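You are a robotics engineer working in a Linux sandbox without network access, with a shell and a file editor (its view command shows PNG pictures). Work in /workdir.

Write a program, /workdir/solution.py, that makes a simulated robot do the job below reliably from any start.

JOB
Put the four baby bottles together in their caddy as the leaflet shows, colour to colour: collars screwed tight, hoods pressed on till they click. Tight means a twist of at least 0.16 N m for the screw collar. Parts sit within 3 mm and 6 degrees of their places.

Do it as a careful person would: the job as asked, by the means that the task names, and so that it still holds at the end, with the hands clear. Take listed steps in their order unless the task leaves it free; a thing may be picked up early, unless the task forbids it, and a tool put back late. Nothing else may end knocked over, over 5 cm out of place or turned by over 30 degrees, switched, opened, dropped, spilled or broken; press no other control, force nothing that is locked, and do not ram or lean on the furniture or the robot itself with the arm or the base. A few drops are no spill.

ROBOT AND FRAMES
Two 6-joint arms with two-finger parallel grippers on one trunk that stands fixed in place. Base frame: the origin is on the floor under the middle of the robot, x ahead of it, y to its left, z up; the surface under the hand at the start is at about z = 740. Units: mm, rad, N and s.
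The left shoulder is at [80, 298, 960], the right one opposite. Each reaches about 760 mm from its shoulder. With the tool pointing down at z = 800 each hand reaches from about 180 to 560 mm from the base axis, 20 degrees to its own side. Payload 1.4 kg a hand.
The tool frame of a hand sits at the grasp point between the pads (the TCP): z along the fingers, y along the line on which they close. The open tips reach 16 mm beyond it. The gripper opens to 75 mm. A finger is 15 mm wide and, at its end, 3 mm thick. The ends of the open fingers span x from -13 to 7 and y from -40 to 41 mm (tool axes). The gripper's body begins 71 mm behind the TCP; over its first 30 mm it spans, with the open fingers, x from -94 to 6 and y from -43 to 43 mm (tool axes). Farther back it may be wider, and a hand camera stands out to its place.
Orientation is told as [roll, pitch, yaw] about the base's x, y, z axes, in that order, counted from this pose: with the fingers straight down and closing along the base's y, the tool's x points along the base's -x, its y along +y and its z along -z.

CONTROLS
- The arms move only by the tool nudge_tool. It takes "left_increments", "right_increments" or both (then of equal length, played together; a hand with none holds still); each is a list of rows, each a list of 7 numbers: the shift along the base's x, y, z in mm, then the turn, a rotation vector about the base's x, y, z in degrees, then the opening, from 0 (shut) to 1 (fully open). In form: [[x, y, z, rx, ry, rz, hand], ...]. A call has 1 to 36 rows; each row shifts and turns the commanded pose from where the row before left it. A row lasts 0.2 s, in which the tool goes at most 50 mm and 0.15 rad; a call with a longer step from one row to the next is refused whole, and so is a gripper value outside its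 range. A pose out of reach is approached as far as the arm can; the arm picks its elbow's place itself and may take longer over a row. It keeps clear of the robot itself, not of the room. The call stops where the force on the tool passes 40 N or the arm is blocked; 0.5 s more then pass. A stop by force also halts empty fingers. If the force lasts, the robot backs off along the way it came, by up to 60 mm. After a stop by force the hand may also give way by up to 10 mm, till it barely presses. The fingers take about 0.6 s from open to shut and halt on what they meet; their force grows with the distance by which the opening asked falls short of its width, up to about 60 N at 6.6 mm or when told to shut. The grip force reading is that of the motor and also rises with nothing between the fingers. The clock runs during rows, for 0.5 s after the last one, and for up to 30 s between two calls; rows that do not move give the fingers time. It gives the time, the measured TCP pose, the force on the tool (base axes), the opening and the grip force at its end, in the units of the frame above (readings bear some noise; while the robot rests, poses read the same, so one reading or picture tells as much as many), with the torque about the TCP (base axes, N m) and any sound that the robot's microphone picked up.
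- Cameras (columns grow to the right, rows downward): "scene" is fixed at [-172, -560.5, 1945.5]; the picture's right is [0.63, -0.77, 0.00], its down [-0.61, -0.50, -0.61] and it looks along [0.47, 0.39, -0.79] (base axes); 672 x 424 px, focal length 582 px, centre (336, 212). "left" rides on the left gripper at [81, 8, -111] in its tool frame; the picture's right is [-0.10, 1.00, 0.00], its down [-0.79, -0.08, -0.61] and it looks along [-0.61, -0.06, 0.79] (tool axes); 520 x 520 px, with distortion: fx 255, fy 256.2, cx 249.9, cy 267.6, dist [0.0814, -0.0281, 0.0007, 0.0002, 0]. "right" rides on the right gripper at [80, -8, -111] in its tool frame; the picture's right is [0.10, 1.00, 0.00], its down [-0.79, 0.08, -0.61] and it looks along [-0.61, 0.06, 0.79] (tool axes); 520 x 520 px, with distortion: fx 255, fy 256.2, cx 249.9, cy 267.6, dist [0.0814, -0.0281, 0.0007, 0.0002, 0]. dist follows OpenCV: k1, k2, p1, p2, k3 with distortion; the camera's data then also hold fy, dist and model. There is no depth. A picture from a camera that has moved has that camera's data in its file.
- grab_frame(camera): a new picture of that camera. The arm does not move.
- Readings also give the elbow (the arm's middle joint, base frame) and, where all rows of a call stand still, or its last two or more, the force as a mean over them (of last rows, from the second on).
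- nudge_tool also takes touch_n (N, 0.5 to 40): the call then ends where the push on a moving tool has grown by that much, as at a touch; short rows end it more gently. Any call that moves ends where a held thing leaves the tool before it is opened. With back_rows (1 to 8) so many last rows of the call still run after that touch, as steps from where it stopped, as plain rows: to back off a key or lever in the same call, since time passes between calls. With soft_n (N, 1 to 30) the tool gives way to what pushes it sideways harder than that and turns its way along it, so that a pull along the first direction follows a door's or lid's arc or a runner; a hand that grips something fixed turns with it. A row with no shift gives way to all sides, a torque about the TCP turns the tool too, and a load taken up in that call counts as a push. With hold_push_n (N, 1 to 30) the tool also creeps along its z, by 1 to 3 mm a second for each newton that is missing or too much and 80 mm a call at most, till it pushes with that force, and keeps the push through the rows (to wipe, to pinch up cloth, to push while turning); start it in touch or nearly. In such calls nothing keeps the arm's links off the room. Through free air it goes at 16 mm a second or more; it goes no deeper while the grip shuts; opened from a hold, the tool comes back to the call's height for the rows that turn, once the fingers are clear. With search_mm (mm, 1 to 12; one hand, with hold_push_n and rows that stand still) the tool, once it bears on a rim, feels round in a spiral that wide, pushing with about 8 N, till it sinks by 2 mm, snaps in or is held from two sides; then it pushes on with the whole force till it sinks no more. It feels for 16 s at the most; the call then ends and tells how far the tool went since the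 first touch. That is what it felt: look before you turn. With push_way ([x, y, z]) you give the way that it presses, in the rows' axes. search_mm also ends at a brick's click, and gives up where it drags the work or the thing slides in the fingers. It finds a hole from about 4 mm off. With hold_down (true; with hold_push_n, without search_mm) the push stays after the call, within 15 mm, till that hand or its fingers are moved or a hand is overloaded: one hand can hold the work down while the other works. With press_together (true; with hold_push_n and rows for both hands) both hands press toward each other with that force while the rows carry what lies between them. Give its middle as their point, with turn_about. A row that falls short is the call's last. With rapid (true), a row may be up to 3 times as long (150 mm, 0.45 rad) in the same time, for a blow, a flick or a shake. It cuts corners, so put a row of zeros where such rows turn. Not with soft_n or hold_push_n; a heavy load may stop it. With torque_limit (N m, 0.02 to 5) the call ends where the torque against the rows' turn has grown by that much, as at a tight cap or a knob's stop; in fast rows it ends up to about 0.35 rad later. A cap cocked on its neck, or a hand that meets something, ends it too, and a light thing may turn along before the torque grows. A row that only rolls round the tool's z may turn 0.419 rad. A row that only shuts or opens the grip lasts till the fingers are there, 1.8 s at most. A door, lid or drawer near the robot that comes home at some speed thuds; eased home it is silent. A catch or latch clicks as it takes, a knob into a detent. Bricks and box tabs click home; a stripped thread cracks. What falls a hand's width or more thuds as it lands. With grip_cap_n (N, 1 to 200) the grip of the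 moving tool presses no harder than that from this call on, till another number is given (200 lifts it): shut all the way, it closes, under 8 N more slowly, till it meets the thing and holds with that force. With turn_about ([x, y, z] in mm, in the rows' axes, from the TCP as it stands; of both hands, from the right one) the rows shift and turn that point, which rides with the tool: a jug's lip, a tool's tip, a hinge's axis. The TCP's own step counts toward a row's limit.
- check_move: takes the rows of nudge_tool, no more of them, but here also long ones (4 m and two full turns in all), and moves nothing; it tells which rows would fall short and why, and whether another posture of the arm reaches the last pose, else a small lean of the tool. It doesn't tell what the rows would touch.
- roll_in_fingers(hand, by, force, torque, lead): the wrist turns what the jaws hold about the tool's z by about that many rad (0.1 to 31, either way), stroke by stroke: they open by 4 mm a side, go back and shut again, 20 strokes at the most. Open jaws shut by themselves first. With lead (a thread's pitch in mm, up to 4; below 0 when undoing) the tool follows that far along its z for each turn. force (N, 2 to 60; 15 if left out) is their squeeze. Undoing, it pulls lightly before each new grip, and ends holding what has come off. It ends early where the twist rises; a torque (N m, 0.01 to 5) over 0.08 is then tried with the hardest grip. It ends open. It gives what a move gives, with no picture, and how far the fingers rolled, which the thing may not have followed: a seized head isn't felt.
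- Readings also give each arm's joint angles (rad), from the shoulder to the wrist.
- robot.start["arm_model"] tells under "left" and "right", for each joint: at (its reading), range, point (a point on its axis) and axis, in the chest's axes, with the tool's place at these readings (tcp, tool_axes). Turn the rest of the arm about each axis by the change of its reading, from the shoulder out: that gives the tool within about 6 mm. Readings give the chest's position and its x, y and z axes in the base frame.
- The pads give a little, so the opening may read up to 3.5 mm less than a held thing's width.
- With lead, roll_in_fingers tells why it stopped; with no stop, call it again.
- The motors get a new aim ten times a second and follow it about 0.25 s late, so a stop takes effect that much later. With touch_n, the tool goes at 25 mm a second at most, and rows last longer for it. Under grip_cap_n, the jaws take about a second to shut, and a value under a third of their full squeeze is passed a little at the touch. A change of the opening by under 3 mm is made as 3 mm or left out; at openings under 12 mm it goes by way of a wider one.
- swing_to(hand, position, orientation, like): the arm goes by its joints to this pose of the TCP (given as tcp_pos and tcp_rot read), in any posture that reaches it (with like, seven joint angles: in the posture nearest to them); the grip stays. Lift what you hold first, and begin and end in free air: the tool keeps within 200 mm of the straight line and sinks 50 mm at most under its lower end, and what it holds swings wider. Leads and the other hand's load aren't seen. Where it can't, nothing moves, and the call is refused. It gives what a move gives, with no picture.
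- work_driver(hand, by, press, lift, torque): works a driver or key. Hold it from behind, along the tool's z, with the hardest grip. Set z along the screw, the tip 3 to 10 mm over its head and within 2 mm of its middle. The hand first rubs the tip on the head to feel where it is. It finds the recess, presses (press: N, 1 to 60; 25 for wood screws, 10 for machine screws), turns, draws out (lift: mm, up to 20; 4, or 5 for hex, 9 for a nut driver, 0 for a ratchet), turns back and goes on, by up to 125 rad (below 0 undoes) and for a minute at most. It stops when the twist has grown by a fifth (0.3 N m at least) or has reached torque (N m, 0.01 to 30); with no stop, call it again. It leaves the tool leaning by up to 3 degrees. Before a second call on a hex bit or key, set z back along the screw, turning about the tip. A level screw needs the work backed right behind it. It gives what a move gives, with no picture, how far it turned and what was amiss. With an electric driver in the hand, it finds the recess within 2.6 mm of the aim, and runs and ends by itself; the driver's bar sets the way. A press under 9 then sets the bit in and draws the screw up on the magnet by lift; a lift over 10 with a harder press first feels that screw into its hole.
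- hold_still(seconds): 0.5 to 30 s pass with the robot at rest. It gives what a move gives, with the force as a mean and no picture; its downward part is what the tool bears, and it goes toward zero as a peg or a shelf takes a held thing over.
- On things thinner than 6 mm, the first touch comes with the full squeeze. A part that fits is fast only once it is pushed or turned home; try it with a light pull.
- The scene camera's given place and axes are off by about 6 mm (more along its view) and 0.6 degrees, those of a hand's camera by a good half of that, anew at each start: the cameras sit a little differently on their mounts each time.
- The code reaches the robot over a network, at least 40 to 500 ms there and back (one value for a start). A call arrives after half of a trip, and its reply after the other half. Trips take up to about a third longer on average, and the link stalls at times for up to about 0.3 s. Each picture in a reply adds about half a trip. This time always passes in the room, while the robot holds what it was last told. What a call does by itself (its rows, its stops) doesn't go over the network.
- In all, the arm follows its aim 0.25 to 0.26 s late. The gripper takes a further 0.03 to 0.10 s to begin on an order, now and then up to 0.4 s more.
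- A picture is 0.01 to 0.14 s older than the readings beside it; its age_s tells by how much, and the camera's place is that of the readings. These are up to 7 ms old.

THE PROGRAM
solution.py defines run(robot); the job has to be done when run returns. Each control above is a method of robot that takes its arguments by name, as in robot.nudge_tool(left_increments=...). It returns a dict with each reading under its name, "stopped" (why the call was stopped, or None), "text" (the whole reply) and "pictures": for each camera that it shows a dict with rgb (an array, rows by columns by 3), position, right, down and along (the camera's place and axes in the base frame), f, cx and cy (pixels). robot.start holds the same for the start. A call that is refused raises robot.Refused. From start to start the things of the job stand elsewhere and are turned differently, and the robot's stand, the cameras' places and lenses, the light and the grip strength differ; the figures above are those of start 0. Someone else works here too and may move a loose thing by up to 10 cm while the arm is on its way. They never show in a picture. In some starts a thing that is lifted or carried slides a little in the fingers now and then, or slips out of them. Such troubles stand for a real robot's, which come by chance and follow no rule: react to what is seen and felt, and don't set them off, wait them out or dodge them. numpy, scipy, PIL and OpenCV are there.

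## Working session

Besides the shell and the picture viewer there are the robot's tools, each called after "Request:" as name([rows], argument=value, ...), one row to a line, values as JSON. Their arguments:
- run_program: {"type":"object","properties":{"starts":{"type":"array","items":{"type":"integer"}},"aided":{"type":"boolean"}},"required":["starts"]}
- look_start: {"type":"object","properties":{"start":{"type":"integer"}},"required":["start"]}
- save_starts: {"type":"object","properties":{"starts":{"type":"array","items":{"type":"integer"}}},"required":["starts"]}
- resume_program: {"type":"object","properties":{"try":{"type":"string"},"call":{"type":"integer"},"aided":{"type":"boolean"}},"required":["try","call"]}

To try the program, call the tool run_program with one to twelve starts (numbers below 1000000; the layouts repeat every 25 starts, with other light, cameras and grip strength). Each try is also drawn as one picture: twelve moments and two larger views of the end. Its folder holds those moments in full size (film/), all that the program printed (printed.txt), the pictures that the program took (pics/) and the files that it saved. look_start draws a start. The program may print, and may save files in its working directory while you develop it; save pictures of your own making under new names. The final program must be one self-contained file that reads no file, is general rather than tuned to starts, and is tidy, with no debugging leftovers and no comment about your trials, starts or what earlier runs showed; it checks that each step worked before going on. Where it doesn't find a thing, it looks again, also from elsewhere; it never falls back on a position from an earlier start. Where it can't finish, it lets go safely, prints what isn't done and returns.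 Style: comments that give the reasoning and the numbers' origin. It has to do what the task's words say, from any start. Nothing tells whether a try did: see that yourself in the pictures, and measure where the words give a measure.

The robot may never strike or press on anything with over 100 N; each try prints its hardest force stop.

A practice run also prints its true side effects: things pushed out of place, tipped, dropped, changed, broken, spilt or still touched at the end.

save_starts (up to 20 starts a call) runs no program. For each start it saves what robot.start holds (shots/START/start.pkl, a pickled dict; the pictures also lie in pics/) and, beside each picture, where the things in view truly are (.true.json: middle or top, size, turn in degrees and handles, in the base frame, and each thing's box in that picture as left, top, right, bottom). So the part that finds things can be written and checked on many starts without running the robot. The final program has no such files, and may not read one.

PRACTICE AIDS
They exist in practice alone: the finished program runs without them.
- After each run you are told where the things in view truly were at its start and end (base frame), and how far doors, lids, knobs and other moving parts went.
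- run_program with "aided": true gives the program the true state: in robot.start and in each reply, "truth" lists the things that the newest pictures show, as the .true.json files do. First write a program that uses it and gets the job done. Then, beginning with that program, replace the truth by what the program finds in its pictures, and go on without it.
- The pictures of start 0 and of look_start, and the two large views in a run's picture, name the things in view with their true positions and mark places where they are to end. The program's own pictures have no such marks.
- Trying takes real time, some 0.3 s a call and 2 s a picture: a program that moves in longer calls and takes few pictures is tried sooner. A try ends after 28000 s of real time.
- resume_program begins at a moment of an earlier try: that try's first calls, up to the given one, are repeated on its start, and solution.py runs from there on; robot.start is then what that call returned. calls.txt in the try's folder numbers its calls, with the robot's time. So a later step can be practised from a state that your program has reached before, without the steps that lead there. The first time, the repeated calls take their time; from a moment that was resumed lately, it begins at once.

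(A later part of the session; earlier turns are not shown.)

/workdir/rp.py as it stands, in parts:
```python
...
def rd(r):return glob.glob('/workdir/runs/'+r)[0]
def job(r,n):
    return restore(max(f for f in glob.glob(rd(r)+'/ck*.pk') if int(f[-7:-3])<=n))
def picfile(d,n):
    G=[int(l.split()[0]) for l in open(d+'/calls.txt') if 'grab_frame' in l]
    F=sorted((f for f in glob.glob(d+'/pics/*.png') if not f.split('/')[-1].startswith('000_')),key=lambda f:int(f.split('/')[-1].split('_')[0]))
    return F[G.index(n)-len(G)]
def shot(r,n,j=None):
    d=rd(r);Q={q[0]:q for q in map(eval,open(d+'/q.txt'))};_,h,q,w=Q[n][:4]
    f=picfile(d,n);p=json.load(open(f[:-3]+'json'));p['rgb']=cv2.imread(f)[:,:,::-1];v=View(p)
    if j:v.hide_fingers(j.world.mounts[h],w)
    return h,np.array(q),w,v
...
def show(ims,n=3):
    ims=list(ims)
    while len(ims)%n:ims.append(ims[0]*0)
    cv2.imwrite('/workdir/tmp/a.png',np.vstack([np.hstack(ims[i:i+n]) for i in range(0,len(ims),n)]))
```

```bash
cd /workdir; cat src/2_vision.py; cat rp.py
```

```text
# --------------------------------------------------------------------------- pictures

# The hand cameras as the task gives them: place, and the picture's right and viewing way.
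MOUNT = {side: pose(np.c_[right, cross(way, right), way], (80.5, 7.7 * sign, -110.5))
         for side, sign in SIDE.items()
         for right, way in [(unit(np.array([-.098 * sign, .9952, 0])), unit(np.array([-.609, -.06 * sign, .791])))]}
ROWS = 348                                          # under this row the gripper fills the picture
# A finger's outline as its camera sees it: x, depth behind the gripping face, z (tool axes).
FINGER = np.array([(-41, 0, -36.2), (-7.1, 0, 14.8), (6.5, 0, 14.8), (6.5, 2.7, 14.8), (9.4, 5.8, -15.7),
                   (9.4, 21.2, -52.5), (9.4, 23, -67)])


def finger_outline(sign, width):
    return FINGER * (1, sign, 1) + (0, sign * width / 2, 0)


def sample(image, pixels):
    pixels = pixels.astype(np.float32)
    return cv2.remap(image, pixels[..., 0], pixels[..., 1], cv2.INTER_LINEAR, borderMode=cv2.BORDER_REPLICATE)


def grow(mask, pixels):
    return cv2.dilate(mask, cv2.getStructuringElement(cv2.MORPH_ELLIPSE, (2 * pixels + 1,) * 2))


def fill(canvas, pixels, value=1):
    """Paint the convex hull of these picture points, to a sixteenth of a pixel."""
    hull = cv2.convexHull(np.rint(np.clip(pixels, -2000, 2000) * 16).astype(np.int32))
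    cv2.fillConvexPoly(canvas, hull, value, shift=4)


class View:
    """A hand camera's picture with its lens and colour masks.  Points are in the camera's axes."""

    def __init__(self, picture):
        image = picture["rgb"].astype(np.float32)
        grey = image[425:515, 170:340].reshape(-1, 3).mean(0)       # the gripper's housing
        self.image = np.ascontiguousarray(image[:ROWS] * (grey.mean() / grey), np.float32)
        hsv = cv2.cvtColor(cv2.GaussianBlur(self.image, (0, 0), .7) / 255, cv2.COLOR_RGB2HSV)
        hue, saturation, value = cv2.split(hsv)
        self.masks, self.soft = {}, {}
        for colour, (h0, h1, s0, s1, v0) in BANDS.items():
            mask = (hue > h0) & (hue < h1) & (saturation > s0) & (saturation <= s1) & (value > v0)
            self.masks[colour] = cv2.morphologyEx(mask.astype(np.uint8), cv2.MORPH_OPEN, np.ones((3, 3), np.uint8))
            self.soft[colour] = cv2.GaussianBlur(self.masks[colour].astype(np.float32), (0, 0), .8)
        self.pale = ((saturation < .22) & (value > .2)).astype(np.uint8)
        self.wood = self.soft["wood"] = ((hue > 12) & (hue < 34) & (saturation > .25) & (value > .1)).astype(np.uint8)
        self.focal = np.array([picture["f"], picture["fy"]], float)
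        self.centre = np.array([picture["cx"], picture["cy"]], float)
        self.dist = np.array(picture["dist"], float)
        self.hidden = self.blank()
        self.squeeze = np.zeros(3)                  # the line along which a soft part is squeezed
        self.in_rack = None                         # the camera's pose in the drying rack's axes, if that is known

    def blank(self):
        return np.zeros(self.image.shape[:2], np.uint8)

    def project(self, points):
        flat = points[..., :2] / np.maximum(points[..., 2:], 1.0)
        x, y = flat[..., 0], flat[..., 1]
        r2 = np.minimum(x * x + y * y, 2.6)         # the lens formula folds back beyond the corners
        k1, k2, p1, p2 = self.dist[:4]
        gain = 1 + k1 * r2 + k2 * r2 * r2
        return np.stack([x * gain + 2 * p1 * x * y + p2 * (r2 + 2 * x * x),
                         y * gain + 2 * p2 * x * y + p1 * (r2 + 2 * y * y)], -1) * self.focal + self.centre

    def squeezed(self, mount, share):
        """This view for a soft part that the fingers have squeezed to a share of its width."""
        view, warp = copy.copy(self), inverse(mount) @ np.diag([1, share, 1, 1]) @ mount
        view.project, view.squeeze = lambda points: self.project(apply(warp, points)), mount[1, :3]
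        return view

    def without(self, solids):
        """This view with all that these solids cover counted as hidden."""
        view, covered = copy.copy(self), self.blank()
        for solid in solids:
            solid.paint(self, covered)
        view.hidden = self.hidden | grow(covered, 3)
        return view

    def rays(self, pixels):
        pixels = np.asarray(pixels, float)
        rays = np.concatenate([(pixels - self.centre) / self.focal, np.ones(pixels.shape[:-1] + (1,))], -1)
        for _ in range(4):
            rays[..., :2] += (pixels - self.project(rays)) / self.focal
        return rays

    def hide_fingers(self, mount, width):
        self.hidden = self.blank()
        for sign in (-1, 1):
            corners = finger_outline(sign, width)
            pixels = self.project(apply(inverse(mount), np.vstack([corners, corners[0] + (0, 0, -40)])))
            fill(self.hidden, pixels[[0, 1, 2, 3, 4]])
            fill(self.hidden, pixels[[0, 4, 5, 6, 7]])
        self.hidden = grow(self.hidden, 3)

    def shows(self, pixels):
        """Which picture points lie inside the picture and beside the fingers."""
        x, y = pixels[..., 0], pixels[..., 1]
        rows, columns = self.hidden.shape
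        inside = (x > 3) & (y > 3) & (x < columns - 4) & (y < rows - 4)
        return inside & (self.hidden[(y * inside + .5).astype(int), (x * inside + .5).astype(int)] == 0)

    def coloured(self, colour, pixels, otherwise):
        """How surely these picture points have a colour (0 to 1), where the picture shows them."""
        shown = self.shows(pixels)
        x, y = np.moveaxis(np.rint(pixels * shown[..., None]).astype(int), -1, 0)
        return np.where(shown, self.soft[colour][y, x], otherwise)

    def behind_rack(self, points):
        """Which points are hidden by the rack's top plate or by one of its two end walls."""
        hidden = np.zeros(len(points), bool)
        if self.in_rack is not None:
            eye, rays = self.in_rack[:3, 3], points @ self.in_rack[:3, :3].T
            for axis, level in (2, RACK[2] - 2), (0, RACK[0] - 2), (0, 2 - RACK[0]):
                share = (level - eye[axis]) / (rays[:, axis] + 1e-9)
                hidden |= (share > 0) & (share < 1) & (abs(eye + share[:, None] * rays) < RACK + 2).all(1)
        return hidden

    def on_rack(self):
        """The pixels that show the rack."""
        hull = self.blank()
        if self.in_rack is not None:
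            points = apply(inverse(self.in_rack), np.vstack([rim_of(RACK), rim_of(RACK * (1, 1, 0))]))
            if points[:, 2].max() > 20:
                fill(hull, self.project(points[points[:, 2] > 20]))
        return grow(hull, 3) & self.pale


def find_mount(side, views, width):
    """Where the camera truly sits on its hand, from the fingers' edges.

    The fingers stand still in the pictures while the room moves, so the mean picture shows
    them sharp and dark against an even ground.
    """
    view = views[0]
    red = cv2.GaussianBlur(np.mean([v.image[..., 0] for v in views], 0), (0, 0), .8)
    points, ways, signs = [], [], []
    for sign in (-1, 1):
        corners = finger_outline(sign, width)
        for a, b, count in zip(corners, corners[1:], (14, 5, 3, 8, 10)):
            points.append(a + np.linspace(.15, .85, count)[:, None] * (b - a))
            ways.append(np.tile(unit(b - a), (count, 1)))
            signs += [sign] * count
    points, ways, signs = np.vstack(points), np.vstack(ways), np.array(signs)[:, None]

    def mount(x):
        return pose(turn(x[3:]) @ MOUNT[side][:3, :3], MOUNT[side][:3, 3] + x[:3])

    def seen(x, points=points):
        return view.project(apply(inverse(mount(x)), points))

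    spread = np.array([3, 3, 3, .006, .006, .006])   # the task's figures for a hand camera
    x = np.zeros(6)
    for reach in (16, 10, 5, 3, 2):
        pixels = seen(x)
        outward = unit(seen(x, points + ways) - pixels)[:, ::-1] * (1, -1) * signs
        steps = np.arange(-reach, reach + .1, .25)
        rise = np.maximum(np.diff(sample(red, pixels[:, None] + steps[:, None] * outward[:, None]), axis=1), 0) ** 4
        middles = steps[:-1] + .125
        rise *= abs(middles - middles[rise.argmax(1), None]) < 1.6
        edge = pixels + outward * (rise @ middles / (rise.sum(1) + 1e-9))[:, None]
        x = least_squares(lambda x: np.r_[((seen(x) - edge) * outward).sum(1) / (.12 * reach + .2), x / spread],
                          x, loss="soft_l1", x_scale=spread).x
    return mount(x)


# --------------------------------------------------------------------------- outlines

WHOLE = (-np.inf, np.inf)


class Solid:
    """One part at a pose in the camera's axes."""

    def __init__(self, kind, colour, position, axis, span=WHOLE):
        self.kind, self.colour, self.profile = kind, colour, PROFILES[kind]
        self.span = span                            # the heights between which the part is plain to see
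        self.pose = along(position, axis)
        self.eye = -position @ self.pose[:3, :3]    # the camera in the part's own axes
        self.rims = (RIMS if self.eye[2] > 0 else RIMS_FROM_BELOW).get(kind, [])
        bottom, top = self.profile[[0, -1], 1]
        self.middle = position + axis * (bottom + top) / 2
        self.size = np.hypot(RADIUS[kind], (top - bottom) / 2)

    def meets(self, rays, until=np.inf):
        """Which rays from the camera enter the solid before `until` times their length."""
        return self.meets_own(rays @ self.pose[:3, :3], until)

    def meets_own(self, rays, until=np.inf):
        # Along a ray, (distance from the axis)^2 - (a cone's radius)^2 is a parabola in t.
        lower, upper = self.profile[:-1], self.profile[1:]
        rising = upper[:, 1] - lower[:, 1] > 1e-6
        (r0, z0), (r1, z1), eye = lower[rising].T, upper[rising].T, self.eye
        vz = np.where(abs(rays[:, 2:]) < 1e-6, 1e-6, rays[:, 2:])
        t0, t1 = (z0 - eye[2]) / vz, (z1 - eye[2]) / vz
        first, last = np.maximum(np.minimum(t0, t1), 0), np.minimum(np.maximum(t0, t1), until)
        slope = (r1 - r0) / (z1 - z0)
        radius, growth = r0 + slope * (eye[2] - z0), slope * vz
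        a = (rays[:, :2] ** 2).sum(1)[:, None] - growth ** 2
        b = (rays[:, :2] @ eye[:2])[:, None] - radius * growth
        c = eye[:2] @ eye[:2] - radius ** 2
        vertex = np.clip(-b / np.where(abs(a) < 1e-9, 1e-9, a), first, last)
        least = np.minimum.reduce([(a * t + 2 * b) * t + c for t in (first, last, vertex)])
        return ((least < 0) & (first <= last)).any(1)

    def outline(self, step):
        """Points, about `step` apart, where the part's colour ends, and the outward normals there."""
        eye, profile = self.eye, self.profile
        off_axis, towards = np.hypot(eye[0], eye[1]), np.arctan2(eye[1], eye[0])

        def ring(radius, height, angles, tangent=None):
            c, s = np.cos(angles), np.sin(angles)
            points = np.stack([radius * c, radius * s, height + 0 * c], 1)
            way = np.stack([-s, c, 0 * c] if tangent is None else [tangent[0] * c, tangent[0] * s, tangent[1] + 0 * c], 1)
            normals = unit(cross(way, points - eye))
            return points, normals * np.sign(normals[:, 0] * c + normals[:, 1] * s)[:, None]

        def circle(radius, height):
            count = max(8, int(2 * np.pi * radius / step))
            return ring(radius, height, towards + (np.arange(count) + .5) * 2 * np.pi / count)

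        pieces = [circle(*corner) for corner in profile[1:-2 if self.kind == "bottle" else -1]]
        for (radius, height), (dr, dz) in zip(profile[1:-2], np.diff(profile[1:-1], axis=0)):
            grazing = (radius * dz + (eye[2] - height) * dr) / (off_axis * dz + 1e-9)
            if abs(grazing) < 1:                    # the two lines along which the view grazes a cone
                count = max(1, int(np.hypot(dr, dz) / step))
                share = np.tile((np.arange(count) + .5) / count, 2)
                angles = towards + np.repeat([-1, 1], count) * np.arccos(grazing)
                pieces.append(ring(radius + share * dr, height + share * dz, angles, (dr, dz)))
        points, normals = (np.vstack(piece) for piece in zip(*pieces))
        keep = ~self.meets_own(points + .12 * normals - eye)
        pieces = [(points[keep], normals[keep])]
        for radius, height in self.rims:
            points, normals = circle(radius, height)
            keep = np.full(len(points), not -10 < eye[2] < height + 10)
            if self.kind == "bottle":               # the far half of the sleeve's top is behind the clear part
                keep = points[:, :2] @ eye[:2] > 1.15 * radius ** 2
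                normals = -normals * np.sign(normals[:, 2:])
            for other_radius, other_height in self.rims:
                if other_height != height:          # of a hole, only what is seen through both rims
                    through = eye + (points - eye) * (other_height - eye[2]) / (height - eye[2])
                    keep &= norm(through[:, :2]) < other_radius
            pieces.append((points[keep], -normals[keep]))
        points, normals = (np.vstack(piece) for piece in zip(*pieces))
        keep = (points[:, 2] > self.span[0]) & (points[:, 2] < self.span[1])
        return apply(self.pose, points[keep]), normals[keep] @ self.pose[:3, :3].T

    def circles(self, view, circles):
        radius, height = np.array(circles).T[..., None]
        angles = np.linspace(0, 2 * np.pi, 28, endpoint=False)
        points = np.stack([radius * np.cos(angles), radius * np.sin(angles), height + 0 * angles], -1)
        return view.project(apply(self.pose, points))

    def paint(self, view, canvas, value=1):
        rings = self.circles(view, self.profile[1:-1])
        for a, b, (_, top) in zip(rings, rings[1:], self.profile[2:]):
            if top > self.span[0]:
                fill(canvas, np.vstack([a, b]), value)

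    def template(self, view):
        """The pixels that show the part's colour when nothing else is in the way."""
        canvas = view.blank()
        self.paint(view, canvas)
        if self.kind == "bottle":
            if self.eye[2] > 0:
                Solid("clear", None, self.pose[:3, 3], self.pose[:3, 2]).paint(view, canvas, 0)
        elif self.rims and not 0 < self.eye[2] < HEIGHT[self.kind]:
            upper, lower = view.blank(), view.blank()
            for hole, ring in zip((upper, lower), self.circles(view, self.rims)):
                fill(hole, ring)
            canvas &= 1 - (upper & lower)
        return canvas & (1 - view.hidden)


def solids_of(layers, position, axis, span=WHOLE):
    """The solids of a part or a stack, given as layers of (kind, colour, height)."""
    layers = layers + [("clear", None, height) for kind, _, height in layers if kind == "bottle"]
    return [Solid(kind, colour, position + height * axis, axis, span) for kind, colour, height in layers]


def open_outline(view, solid, others):
    """The outline of a solid without what is hidden or stands before its own colour."""
    distance = norm(solid.middle)
    points, normals = solid.outline(max(1.5, 2.5 * distance / view.focal[0]))
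    keep = view.shows(view.project(points)) & (points[:, 2] > 20) & ~view.behind_rack(points)
    points, normals = points[keep], normals[keep]
    inner, outer = (points + sign * 1.5 * distance / view.focal[0] * normals for sign in (-1, 1))
    hidden, alike, veiled = np.zeros((3, len(points)), bool)
    for other in others:
        apart = norm(unit(other.middle) - unit(solid.middle))
        if other is solid or not len(points) or apart > solid.size / distance + other.size / norm(other.middle):
            continue
        if other.kind == "clear" and solid.kind == "bottle" and norm(other.pose[:3, 3] - solid.pose[:3, 3]) < 1:
            veiled = other.meets(outer)             # the milky wall pales what lies behind the sleeve's top
            hidden |= other.meets(inner, 1 - 12 / distance)
            continue
        # 3 mm short of the point, so that a part does not hide what it touches.
        hidden |= other.meets(inner, 1 - 3 / distance) | other.meets(outer, 1 - 3 / distance)
        if other.colour == solid.colour:
            alike |= other.meets(outer)
    keep = ~hidden & (veiled | ~alike)
    return points[keep], normals[keep]


def find_edges(view, colour, points, normals, reach):
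    """How far (pixels) outside each outline point the colour ends; nan where it does not."""
    pixels = view.project(points)
    ways = view.project(points + .2 * normals) - pixels
    scale, ways = norm(ways) / .2, unit(ways)
    steps = np.arange(-reach, reach + .1, .5)
    inside = sample(view.soft[colour], pixels[:, None] + steps[:, None] * ways[:, None]) >= .5
    leaves = inside[:, :-1] & ~inside[:, 1:]
    offset = steps[np.where(leaves, abs(steps[:-1] + .25), np.inf).argmin(1)] + .25
    # The mask's border depends on the band; the steepest change of colour does not.
    near = np.arange(-2.5, 2.6, .5)
    for _ in range(2):
        line = sample(view.image, pixels[:, None] + (offset[:, None] + near)[..., None] * ways[:, None])
        contrast = line[:, -1] - line[:, 0]
        slope = np.maximum((np.diff(line, axis=1) * contrast[:, None]).sum(2), 0) ** 2
        offset = offset + np.clip(slope @ (near[:-1] + .25) / (slope.sum(1) + 1e-9), -1.5, 1.5)
    found = leaves.any(1) & (norm(contrast) > 14) & view.shows(pixels + offset[:, None] * ways)
    return np.where(found, offset, np.nan), scale


class Sighting:
    """A fitted outline: the pose in the camera's axes and what it tells, as rows @ change = values.

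    The change is a shift and a turn of the part; rows and values have unit noise.
    """

    def __init__(self, position, axis, rows, values, support, count):
        self.position, self.axis, self.rows, self.values = position, axis, rows, values
        self.support, self.count = support, count

    def blur(self, shift, tilt):
        """Allow for a shape that is known only to so many mm and rad."""
        own = np.linalg.cholesky(np.eye(5) + self.rows * np.repeat([shift, tilt], 3) ** 2 @ self.rows.T)
        self.rows, self.values = np.linalg.solve(own, self.rows), np.linalg.solve(own, self.values)

    def misfit(self, position, axis):
        return self.values - self.rows @ np.r_[position - self.position, swing(self.axis, axis)]


def sight(view, layers, position, axis, others, covariance, reach, span=WHOLE):
    """Fit a part's outline to the picture from a guess with this covariance; None if it is not there."""
    start, stiffness = (position, axis), inverse(covariance)
    reaches = [r for r in (12, 9, 6, 4, 3) if r <= reach] + [2.5, 2]
    for step, reach in enumerate(reaches):
        if step % 2 == 0:                           # between these steps the points ride with the part
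            solids = solids_of(layers, position, axis, span)
            # A cup's wall mirrors the white base, so it is used only while there is nothing better.
            outlines = [(s.colour, *open_outline(view, s, others + solids)) for s in solids
                        if s.colour and (s.kind != "cup" or len(layers) == 1)]
            outlines = [outline for outline in outlines if len(outline[1])]
            if sum(len(points) for _, points, _ in outlines) < 14:
                return None
        offsets, scale = np.hstack([find_edges(view, *outline, reach) for outline in outlines])
        found = np.isfinite(offsets)
        if found.sum() < 12:
            return None
        points, normals = (np.vstack(column)[found] for column in list(zip(*outlines))[1:])
        offsets, scale = offsets[found], scale[found]
        # Two more unknowns would else pass for nearness: blur widens the whole outline, and how far
        # a soft part is squeezed is known only to 3 per cent.
        squeeze = (normals @ view.squeeze) * ((points - position) @ view.squeeze)
        rows = np.c_[np.c_[normals, cross(points - position, normals), squeeze] * scale[:, None], np.ones(len(scale))]
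        prior = np.diag(np.r_[np.zeros(6), 1 / .03, 1 / np.hypot(.2, .1 * np.median(scale))] ** 2)
        prior[:6, :6] = stiffness
        drift = np.r_[position - start[0], swing(start[1], axis), 0, 0]
        change = np.zeros(8)
        for _ in range(3):
            # Neighbouring points err alike: an outline counts as 30 points of 0.4 px at the most.
            weights = min(1, 30 / len(rows)) / .4 ** 2 / (1 + ((offsets - rows @ change) / (reach / 3.5)) ** 2)
            information, pull = rows.T @ (rows * weights[:, None]), rows.T @ (weights * offsets)
            change = np.linalg.solve(information + prior, pull - prior @ drift)
        fitted, rotation = (position, axis), turn(change[3:6])
        outlines = [(c, (p - position) @ rotation.T + position + change[:3], n @ rotation.T) for c, p, n in outlines]
        position, axis = position + change[:3], rotation @ axis
    good = abs(offsets - rows @ change) < 1.1
    ways = normals[good]
    if good.sum() < max(12, .5 * len(found)) or np.linalg.eigvalsh(ways.T @ ways)[1] < 1.5:
        return None
    share = information[:6, 6:] @ inverse((information + prior)[6:, 6:])
    strengths, directions = np.linalg.eigh(information[:6, :6] - share @ information[6:, :6])
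    strengths, directions = np.sqrt(np.maximum(strengths[1:], 1e-9)), directions[:, 1:].T  # the spin is not seen
    return Sighting(*fitted, directions * strengths[:, None], directions @ (pull[:6] - share @ pull[6:]) / strengths,
                    good.sum() / len(found), good.sum())

import sys,glob,json,time;sys.path.insert(0,'/workdir')
import devmain as M
from devmain import *
np.set_printoptions(precision=2,suppress=True,linewidth=170)
def rd(r):return glob.glob('/workdir/runs/'+r)[0]
def job(r,n):
    return restore(max(f for f in glob.glob(rd(r)+'/ck*.pk') if int(f[-7:-3])<=n))
def picfile(d,n):
    G=[int(l.split()[0]) for l in open(d+'/calls.txt') if 'grab_frame' in l]
    F=sorted((f for f in glob.glob(d+'/pics/*.png') if not f.split('/')[-1].startswith('000_')),key=lambda f:int(f.split('/')[-1].split('_')[0]))
    return F[G.index(n)-len(G)]
def shot(r,n,j=None):
    d=rd(r);Q={q[0]:q for q in map(eval,open(d+'/q.txt'))};_,h,q,w=Q[n][:4]
    f=picfile(d,n);p=json.load(open(f[:-3]+'json'));p['rgb']=cv2.imread(f)[:,:,::-1];v=View(p)
    if j:v.hide_fingers(j.world.mounts[h],w)
    return h,np.array(q),w,v
def looks(r):return [q[0] for q in map(eval,open(rd(r)+'/q.txt'))]
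def zoom(v,S,al=None,f=4,half=70,reach=3):
    c=v.project(S[0].middle[None])[0];al=al or S
    A=np.array([[f,0,f*(half-c[0])],[0,f,f*(half-c[1])]],np.float32)
    im=cv2.warpAffine(np.clip(v.image*1.2,0,255).astype(np.uint8)[:,:,::-1],A,(2*half*f,2*half*f),flags=cv2.INTER_CUBIC)
    for s in S:
        if s.colour:
            p,n=open_outline(v,s,al)
            if not len(p):continue
            o,_=find_edges(v,s.colour,p,n,reach)
            for x,e in zip(v.project(p),o):cv2.circle(im,tuple(np.rint(A@np.r_[x,1]).astype(int)),1,(0,0,255) if e!=e else (255,255,255) if abs(e)<1.1 else (0,255,255),-1)
    return im
def show(ims,n=3):
    ims=list(ims)
    while len(ims)%n:ims.append(ims[0]*0)
    cv2.imwrite('/workdir/tmp/a.png',np.vstack([np.hstack(ims[i:i+n]) for i in range(0,len(ims),n)]))
```

```bash
cd /workdir; sed -n 1,110p src/1_base.py; W=230 ./lg 063_start26 470 600 | head -90
```

```text
"""Put four baby bottles together in their caddy, in the leaflet's order.

The leaflet's steps are: bottles into the cups of their colour, then vents, teats,
collars (screwed tight) and hoods (pressed till they click).

The arms' readings are off by millimetres and degrees, so everything is found with the
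hand cameras.  Every part is a solid of revolution whose outline is fitted in each
picture, and one Kalman filter learns from these fits both where the parts are and how
the readings err.  A planner picks the arm and the grip for each part and sets a part
down on the way where no single grip serves both ends.

Units: mm, rad, N, N m.  A pose is a 4 x 4 matrix.
"""
import copy
from collections import namedtuple
from functools import cached_property
from itertools import combinations

import cv2
import numpy as np
from scipy import ndimage
from scipy.optimize import least_squares, linear_sum_assignment
from scipy.spatial.transform import Rotation

# --------------------------------------------------------------------------- the things

TABLE = 740.0
UP = np.array([0.0, 0.0, 1.0])
CORNERS = np.array([(-1, -1, 0), (1, -1, 0), (1, 1, 0), (-1, 1, 0)])
COLOURS = ("teal", "pink", "yellow", "purple")      # in the order of the caddy's cups

# Hue (degrees) from, to; saturation from, to; least value.  The bands hold after a white
# balance on the grey gripper.  The wooden top lies at hue 20 to 31, just under the teats.
BANDS = {"teal": (160, 194, .35, 1, .10), "pink": (325, 357, .22, .7, .2),
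         "yellow": (41, 60, .56, 1, .15), "purple": (250, 295, .25, 1, .12),
         "blue": (200, 226, .33, 1, .15), "tan": (32.5, 42, .33, .62, .3)}

# Outlines as (radius, height over the face that the part sits on), measured in calibrated pictures.
# "bottle" is the coloured sleeve and "clear" the see-through rest, which only hides things.
PROFILES = {kind: np.array([(0, points[0][1]), *points, (0, points[-1][1])], float) for kind, points in {
    "cup": [(32, 6.8), (32.1, 31.7)],
    "bottle": [(24.4, 0), (27.1, 2.8), (27.3, 54)],
    "clear": [(26.3, 54), (26.3, 77), (21.5, 85), (21.5, 100)],
    "vent": [(2.5, -76.1), (4.6, -72.5), (4.8, -7.6), (15, -5.8), (17.6, -.1), (20.3, 0), (20.5, 2.2),
             (12.8, 2.2), (11.2, 11.4)],
    "teat": [(20.1, .5), (20.6, 1.5), (16, 3), (16.9, 10.1), (14.8, 17.2), (10.6, 21.6), (6.6, 26),
             (5.9, 30.1), (6.4, 34.5), (4.7, 38.3), (1.9, 39.5)],
    "collar": [(27.4, 0), (27.3, 9.5), (24.6, 12), (24, 17.3)],
    "hood": [(27.4, 0), (27.5, 10.2), (26.2, 22), (24, 35.7), (18.8, 47.4)]}.items()}
# Circles inside an outline where the colour ends: the two rims of a hole, the sleeve's top.
RIMS = {"cup": [(29.3, 29.9), (28.8, 6.9)], "collar": [(17.2, 17.8), (17.2, 16.5)], "bottle": [(26.3, 53.8)]}
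RIMS_FROM_BELOW = {"collar": [(23.0, 0.0), (17.2, 16.5)], "bottle": RIMS["bottle"]}
RADIUS = {kind: profile[:, 0].max() for kind, profile in PROFILES.items()}
HEIGHT = {kind: profile[-1, 1] for kind, profile in PROFILES.items()}
HEIGHT["bottle"] = HEIGHT["clear"]

# How a part can lie about: its axis' angle from the vertical (degrees), and the height of
# that face's middle over the table.  A vent lies on its flange and tip, or hangs in the rack.
RESTS = {"cup": [(0, 0)], "bottle": [(0, 0)], "vent": [(78, 20), (0, 85.5)], "teat": [(0, 0)],
         "collar": [(0, 0)], "hood": [(0, 0)]}
# The angle at which a part lies on its side, and one from which it still falls back upright:
# four fifths of where its weight comes over its rim.
TIPPED = {"bottle": (90, 18), "teat": (114, 48), "collar": (90, 58), "hood": (99, 33)}
# For each kind: the height of its seat over the cup's foot (a bottle) or the bottle's (the rest);
# the rise from which it goes straight down; the rise just short of the first touch; and the rise
# at which it is let go.  A squeezed teat is too narrow for the vent's knob, and slides home once free.
Seat = namedtuple("Seat", "height rise near release")
SEATS = {"bottle": Seat(8.0, 37, 29, -.5), "vent": Seat(100.0, 91, 11, -.5), "teat": Seat(101.5, 24, 11.5, 11.5),
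         "collar": Seat(95.0, 57, 12, -.5), "hood": Seat(102.0, 50, 9, -.5)}
KINDS = {"blue": ("vent",), "tan": ("teat",), **{c: ("cup", "bottle", "collar", "hood") for c in COLOURS}}
# Half length, half width and height, measured in pictures: the caddy's base, the rack's frame and its foot.
PLATE, RACK, RACK_FOOT = np.array([(168, 40, 8), (116, 23, 80), (116, 33, 5)])
WORK_AREA = np.array([(190.0, -680.0), (900.0, 680.0)])     # as far as any hand can get


# --------------------------------------------------------------------------- geometry

def unit(v):
    return v / np.maximum(np.linalg.norm(v, axis=-1, keepdims=True), 1e-12)


def norm(v):
    return np.linalg.norm(v, axis=-1)


def cross(a, b):
    """np.cross without its overhead, which would rule the time of the outline fits."""
    return a[..., [1, 2, 0]] * b[..., [2, 0, 1]] - a[..., [2, 0, 1]] * b[..., [1, 2, 0]]


def turn(vector):
    return Rotation.from_rotvec(vector).as_matrix()


def turn_of(matrix):
    return Rotation.from_matrix(matrix).as_rotvec()


def about(axis, angle):
    """Rotation matrices about x, y or z (axis 0, 1, 2) for one angle or an array of them."""
    i, j = (axis + 1) % 3, (axis + 2) % 3
    matrix = np.zeros(np.shape(angle) + (3, 3))
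    matrix[..., axis, axis] = 1
    matrix[..., i, i] = matrix[..., j, j] = np.cos(angle)
    matrix[..., j, i] = np.sin(angle)
    matrix[..., i, j] = -np.sin(angle)
    return matrix


def swing(a, b):
 473 949 look r n9 | +purple bottle [481.8 -42.2 747.3] t0 s25 T [11.2 3.2 0.7] tilt 0 | -tan teat [480.6 -42.3 848.8] t0 s1 T [22.4 6.3 5.9] tilt 15
 473 949 == fit teat real 510 wait 384
 473 949 search
 475 953 look r n6
 477 957 look r n7
 479 962 look r n9
 481 968 look r n1
 484 976 look l n2
 486 980 look l n8
 488 985 look l n14
 490 989 look l n10
 490 989 == fit teat real 531 wait 399
 490 989 seated False [-0.6 0. 106.6] tan teat [481.3 -42.2 854.] t14 s2a
 490 989 inspect [481.3 -42.2 854.]
 492 992 look l n9
 494 997 look l n9
 494 997 seated False [-0.6 0.3 106.8] tan teat [481.3 -41.9 854.2] t14 s4a
 494 997 search
 494 997 take grip 4.5 lean 30.0 open 52 cost 0.1 0.2 seat [481.9 -42.2 848.8] [0. 0. 1.]
 495 1005 approach right tan teat [481.3 -41.9 854.2] t14 s4a q [57. 85. 101. 93. 161. 11.]
 497 1010 look r n9 | -tan teat [481.3 -41.9 854.2] t14 s4a T [21.7 5.9 0.5] tilt 15
 499 1013 look r n9 | -tan teat [481.3 -41.9 854.2] t14 s4a T [21.8 5.9 0.5] tilt 15
 499 1013 TROUBLE the tan teat is not where it was
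 500 1016 == fit teat real 543 wait 407
 500 1016 search
 502 1019 look r n5
 504 1022 look r n7
 506 1027 look r n7
 508 1030 look r n8
 511 1037 look l n4
 513 1040 look l n8
 515 1044 look l n2
 518 1053 look r n2
 520 1057 look r n8
 523 1066 look l n14
 525 1070 look l n10
 525 1070 == fit teat real 567 wait 426
 525 1070 seated False [-4.4 4.5 113.8] tan teat [477.5 -37.7 861.2] t14 s2a
 525 1070 inspect [477.5 -37.7 861.2]
 527 1074 look l n10
 529 1077 look l n10
 529 1077 seated False [-3.1 3.4 112.1] tan teat [478.8 -38.8 859.4] t14 s4a
 529 1077 search
 529 1077 take grip 4.5 lean 30.0 open 52 cost 0.2 0.2 seat [482. -42.2 848.9] [0. 0. 1.]
 529 1077 approach left tan teat [478.8 -38.8 859.4] t14 s4a q [60. 94. 86. 91. 136. 3.]
 531 1083 look l n9 | +tan teat [479. -39.1 858.7] t14 s5a T [24.1 3.1 -4.1] tilt 15
 534 1088 look l n8 | +tan teat [479.6 -39.9 857.2] t14 s6a T [23.4 3.9 -2.5] tilt 15
 536 1092 look l n8 | +tan teat [480.3 -40.6 856.] t14 s7a T [22.8 4.6 -1.3] tilt 15
 538 1094 look l n8 | +tan teat [480.4 -40.9 855.7] t14 s8a T [22.6 4.9 -1.] tilt 15
 539 1097 shut 26.0 5.7
 540 1099 line [1.6 0.3 -77.5] w 26.0
 541 1099 look l n6 load ok in [6.8 0.1 21.3] a-31.1 w26.0 at [483. -41.2 882.6] T [22.1 5.2 1.1] tilt 15 0.56/32 0.88/46 | Xtan teat [480.4 -40.9 855.7] t14 s8a T [24.6 4.9 28.] tilt 15
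 541 1099 put q [67. 79. 120. 58. 158. -0.] [482. -42.2 848.9] [0. 0. 1.]
 544 1103 look l n6 sig [0.2 0.2 0.2] load ok in [6.8 -0. 21.3] a-30.9 w26.0 at [481.6 -40.7 874.9] T [12.7 2.8 1.1] tilt 1 0.88/46 1.00/52 | +purple bottle [482.1 -42.2 747.3] t1 s41 T [10.9 3.2 0.7] tilt 0
 546 1106 look l n6 sig [0.2 0.2 0.2] load ok in [7. -0. 21.4] a-31.5 w26.0 at [480. -41.1 858.2] T [12.4 2.1 0.8] tilt 1 0.96/51 1.00/53 | +purple bottle [482.1 -42.2 747.2] t1 s42 T [10.9 3.2 0.8] tilt 0
 551 1117 settle 5 off [0.7 -0.5 1.]
 552 1117 look l n6 sig [0.2 0.2 0.2] load ok in [6.8 0.1 21.3] a-31.0 w26.0 at [481.8 -42. 862.] T [12.2 3. 1.] tilt 0 1.00/52 1.00/53 | +purple bottle [482.1 -42.2 747.2] t1 s43 T [10.9 3.2 0.8] tilt 0
 556 1122 look l n9 | +purple bottle [482.1 -42.2 747.2] t1 s44 T [10.9 3.2 0.8] tilt 0 | Xtan teat [481.7 -41.9 848.7] t0 s1 T [21.7 -0.5 6.1] tilt 16
 556 1122 == fit teat real 597 wait 449
 556 1122 search
 558 1126 look l n10
 558 1126 == fit teat real 599 wait 451
 558 1126 seated False [-1.3 0.1 109.] tan teat [480.8 -42.1 856.2] t14 s2a
 558 1126 inspect [480.8 -42.1 856.2]
 560 1129 look l n10
 562 1133 look l n10
 562 1133 seated False [-1.3 0.1 109.] tan teat [480.9 -42.2 856.2] t14 s4a
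 562 1133 search
 562 1133 take grip 4.5 lean 30.0 open 52 cost 0.1 0.2 seat [482.2 -42.3 848.7] [0. 0. 1.]
 563 1141 approach right tan teat [480.9 -42.2 856.2] t14 s4a q [56. 81. 106. 97. 177. 91.]
 565 1146 look r n5 | -tan teat [480.9 -42.2 856.3] t14 s4a T [22.6 -0.3 -1.5] tilt 16
 567 1149 look r n5 | -tan teat [480.9 -42.2 856.2] t14 s4a T [22.6 -0.3 -1.5] tilt 16
 567 1149 TROUBLE the tan teat is not where it was
 568 1151 == fit teat real 611 wait 459
 568 1151 search
 570 1155 look r n11
 572 1159 look r n5
 574 1162 look r n8
 576 1166 look r n2
 579 1176 look l n7
 581 1179 look l n9
 583 1184 look l n0
 585 1189 look l n8
 587 1193 look l n2
 590 1200 look r n5
 592 1205 look r n5
 594 1210 look r n6
 597 1221 look l n4
 599 1225 look l n8
 599 1225 TROUBLE a teat is missing
```

```bash
cd /workdir; cat > tmp/t1.py <<'E'
from rp import *
def px(r,n,pts):
    j=job(r,n);h,q,w,v=shot(r,n,j)
    raw=cv2.imread(picfile(rd(r),n))[:,:,::-1]
    hsv=cv2.cvtColor(cv2.GaussianBlur(v.image,(0,0),.7)/255,cv2.COLOR_RGB2HSV)
    for x,y in pts:
        x=int(x*520/390);y=int(y*520/390)
        print(n,(x,y),raw[y,x],hsv[y,x],v.masks['tan'][y,x],v.masks['yellow'][y,x])
    im=np.clip(v.image,0,255).astype(np.uint8)[:,:,::-1].copy()
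    m=im.copy();m[v.masks['tan']>0]=(255,0,255);m[v.masks['yellow']>0]=(255,255,0)
    return np.hstack([im,m])
r='063_start26'
ims=[px(r,497,[(190,145),(190,135),(180,145),(200,145),(190,165)]),px(r,567,[(185,160),(185,150),(170,155),(200,155),(185,190)]),px(r,755,[(185,175),(185,168),(175,175),(195,180),(185,205),(100,120),(150,160)]),px(r,765,[(90,80),(90,130),(60,90),(185,185),(185,200)])]
show(ims,2)
E
./py tmp/t1.py
```

```text
497 (253, 193) [252 226 136] [64.87  0.33  0.9 ] 0 0
497 (253, 180) [255 198 108] [45.38  0.46  0.89] 0 0
497 (240, 193) [252 190 116] [40.76  0.42  0.87] 1 0
497 (266, 193) [253 231 140] [67.49  0.33  0.92] 0 0
497 (253, 220) [241 182 101] [42.18  0.47  0.84] 0 0
567 (246, 213) [255 237 140] [70.52  0.35  0.95] 0 0
567 (246, 200) [255 205 114] [48.38  0.44  0.89] 0 0
567 (226, 206) [251 182 103] [38.95  0.48  0.88] 1 0
567 (266, 206) [255 197 108] [45.07  0.46  0.89] 0 0
567 (246, 253) [255 209 119] [49.89  0.41  0.89] 0 0
755 (246, 233) [125  87  48] [37.34  0.49  0.43] 1 0
755 (246, 224) [115  80  42] [38.8   0.51  0.4 ] 1 0
755 (233, 233) [127  90  56] [36.73  0.42  0.43] 1 0
755 (260, 240) [84 59 31] [36.92  0.49  0.29] 0 0
755 (246, 273) [65 40 20] [33.6   0.58  0.23] 0 0
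755 (133, 160) [142  94  62] [28.11  0.42  0.49] 0 0
755 (200, 213) [96 67 46] [29.96  0.36  0.33] 0 0
765 (120, 106) [241 177 101] [41.61  0.45  0.82] 1 0
765 (120, 173) [255 204 117] [49.04  0.39  0.87] 0 0
765 (80, 120) [227 168  97] [41.44  0.44  0.77] 1 0
765 (246, 246) [156 114  74] [37.58  0.37  0.53] 1 0
765 (246, 266) [104  75  42] [40.2   0.47  0.35] 1 0
```

View /workdir/tmp/a.png

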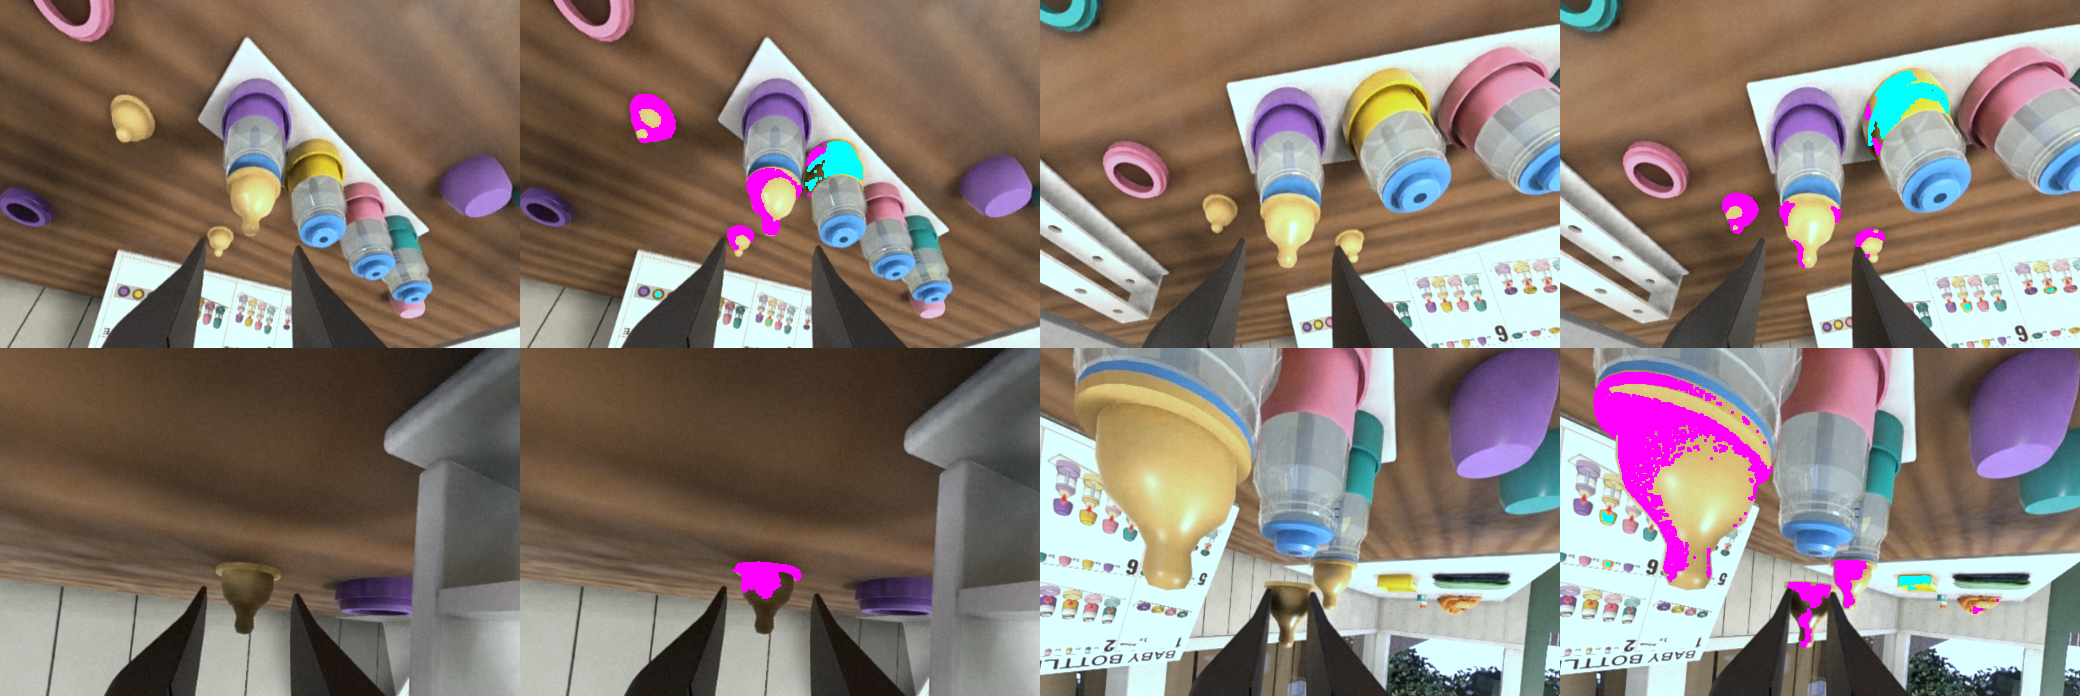

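```bash
cd /workdir; df -h . | tail -1; for d in runs/0[3-6]*; do n=$(ls $d/pics 2>/dev/null | grep -c png); c=$(ls $d | grep -c '^ck'); [ $n -gt 150 ] && echo -n "$(basename $d):$n/$c "; done; echo; sed -n 150,260p wrap.py
```

```text
/dev/vda        252G   12G   70G  15% /
044_start0:307/38 044_start2:318/41 044_start3:292/39 044_start5:264/32 044_start7:303/36 052_start10:224/25 052_start11:397/51 052_start13:368/41 052_start14:529/54 052_start15:297/44 052_start18:193/35 052_start19:203/39 052_start20:314/38 052_start8:382/43 052_start9:338/41 053_start12:314/33 053_start14:386/44 053_start16:321/37 053_start17:335/38 053_start18:155/29 053_start19:316/38 053_start21:377/40 053_start22:277/33 053_start23:380/27 053_start24:340/28 056_start1:391/50 056_start10:396/45 056_start16:407/43 056_start17:344/41 056_start22:386/46 056_start23:305/33 056_start24:389/52 056_start3:296/33 056_start4:327/35 058_start24:182/33 059_start24:385/74 061_start24:224/31 062_start41:339/38 062_start46:354/41 063_start26:320/45 063_start31:332/24 063_start35:330/39 063_start40:325/40 063_start43:458/62 063_start47:372/41 
    hook(Arm, 'follow', after=lambda s, r, path, press=0, **k: np.any(press) and L('  press', np.max(press), len(path), 'F', P.last[s.side + '_force'], 'M', P.last[s.side + '_moment'], 'tcp', s.tool[:3, 3], 'w', s.width))
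    hook(Bench, 'search', lambda s, *a, **k: (focus(), L(' search')))
    hook(Bench, 'inspect', lambda s, p, *a: L(' inspect', p))
    hook(Bench, 'find_caddy', lambda s: (focus(*list(s.cups.values())[::3]), L(' find_caddy')), lambda s, r: L(' caddy', s.caddy()[:2, 3], np.degrees(turn_of(s.caddy()[:3, :3])[2]).round(), 'home', np.array(gap(s.caddy(), s.home)) * (1, 57.3)))
    hook(Job, 'slide_caddy', lambda s, g: L(' slide_caddy', g[:2, 3], np.degrees(turn_of(g[:3, :3])[2]).round()))
    hook(Job, 'move_rack', lambda s, g: (focus(), L(' move_rack from', s.ground.rack[:2, 3], np.degrees(turn_of(s.ground.rack[:3, :3])[2]).round(), 'to', g[:2, 3], np.degrees(turn_of(g[:3, :3])[2]).round())))
    hook(Bench, 'find_rack', lambda s: L(' reckoned', s.ground.rack[:2, 3], np.degrees(turn_of(s.ground.rack[:3, :3])[2]).round()), lambda s, r: L(' rack', s.ground.rack[:2, 3], np.degrees(turn_of(s.ground.rack[:3, :3])[2]).round()))
    hook(Job, 'return_caddy', lambda s: ck(s, 'return_caddy'))
    hook(Job, 'shift_caddy', after=lambda s, r, b: r and L(' SHIFTED_CADDY', B(b)))
    hook(Arm, 'haul', after=lambda s, r, g: L('  haul off', s.tool[:3, 3] - g[:3, 3], 'lag', s.world.tool(s.side, s.aim)[:3, 3] - s.tool[:3, 3]))
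    hook(Job, 'drag', lambda s, b: L(' drag', B(b)))
    hook(Job, 'make_room', lambda s, b, *a: L(' make_room', B(b)))
    hook(Bench, 'set_aside', lambda s, b, *a: L(' set_aside', B(b)))
    hook(Job, 'fit', lambda s, kind: ck(s, 'fit', kind))
    hook(Job, 'bring_caddy', lambda s: L('== caddy', s.caddy()[:2, 3], [round(min(norm((c.position - x)[:2]) for x in SHOULDER.values())) for c in s.cups.values()]))
    hook(Job, 'find_all', lambda s: ck(s, 'find_all', len(s.world.bodies)), lambda s, r: L('found', {k: len(s.loose(k)) for k in STEPS}, len(s.world.bodies)))
    hook(Job, 'seated', after=lambda s, r, b, c, *a: L(' seated', r, b.position - s.cups[c].position, B(b)))
    hook(Job, 'stroke', after=lambda s, r, *a: L(' stroke', r.side, 'lean', np.degrees(BAND.leans[r.lean]).round(), 'deg', 4 * len(r.spins) - 4, 'N', r.press))
    ALOG = open('a.txt', 'w', buffering=1)
    hook(Arm, 'play', after=lambda s, r, aims, **k: ALOG.write(repr((P.n, s.side, len(aims), s.aim.round(5).tolist(), s.q.tolist(), s.sag.round(5).tolist(), bool(s.pushed.any()), bool(r), np.round(aims[-2] if len(aims) > 1 else aims[-1], 5).tolist())) + '\n'))
    hook(Trouble, '__init__', lambda s, *a: L('TROUBLE', *a))
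plain_run = run
def run(robot):
    global P, T0, QLOG
    T0 = time.time(); QLOG = open('q.txt', 'w', buffering=1)
    pick = None
    if RESUME and robot.start['clock'] > 1:
        def off(f):
            j = restore(f)
            return sum(norm(a.q - np.delete(np.array(robot.start[k + '_joint angles']), 2)) for k, a in j.arms.items())
        pick = min(('/workdir/runs/%s/ck%04d.pk' % (r.split(':')[0], int(r.split(':')[1])) for r in RESUME.split(',')), key=off)
    P = Proxy(robot, int(pick[-7:-3]) if pick else 0); install()
    if pick:
        job = restore(pick, P); Job.survey = lambda s: None; Job.__init__ = lambda s, *a: vars(s).update(vars(job))
        if job.cups: Job.find_all = lambda s: True
    if UNTIL:
        f = Job.fit
        def fit(s, kind):
            if kind == UNTIL: raise KeyboardInterrupt
            return f(s, kind)
        Job.fit = fit
    try: plain_run(P)
    except KeyboardInterrupt: pass
    except Exception: traceback.print_exc(file=P.log); print(traceback.format_exc()[-600:])
    L('END'); print('END calls', P.n, 'clock', round(P.clock), 'real', round(time.time() - T0), 'wait', round(P.wait))
```

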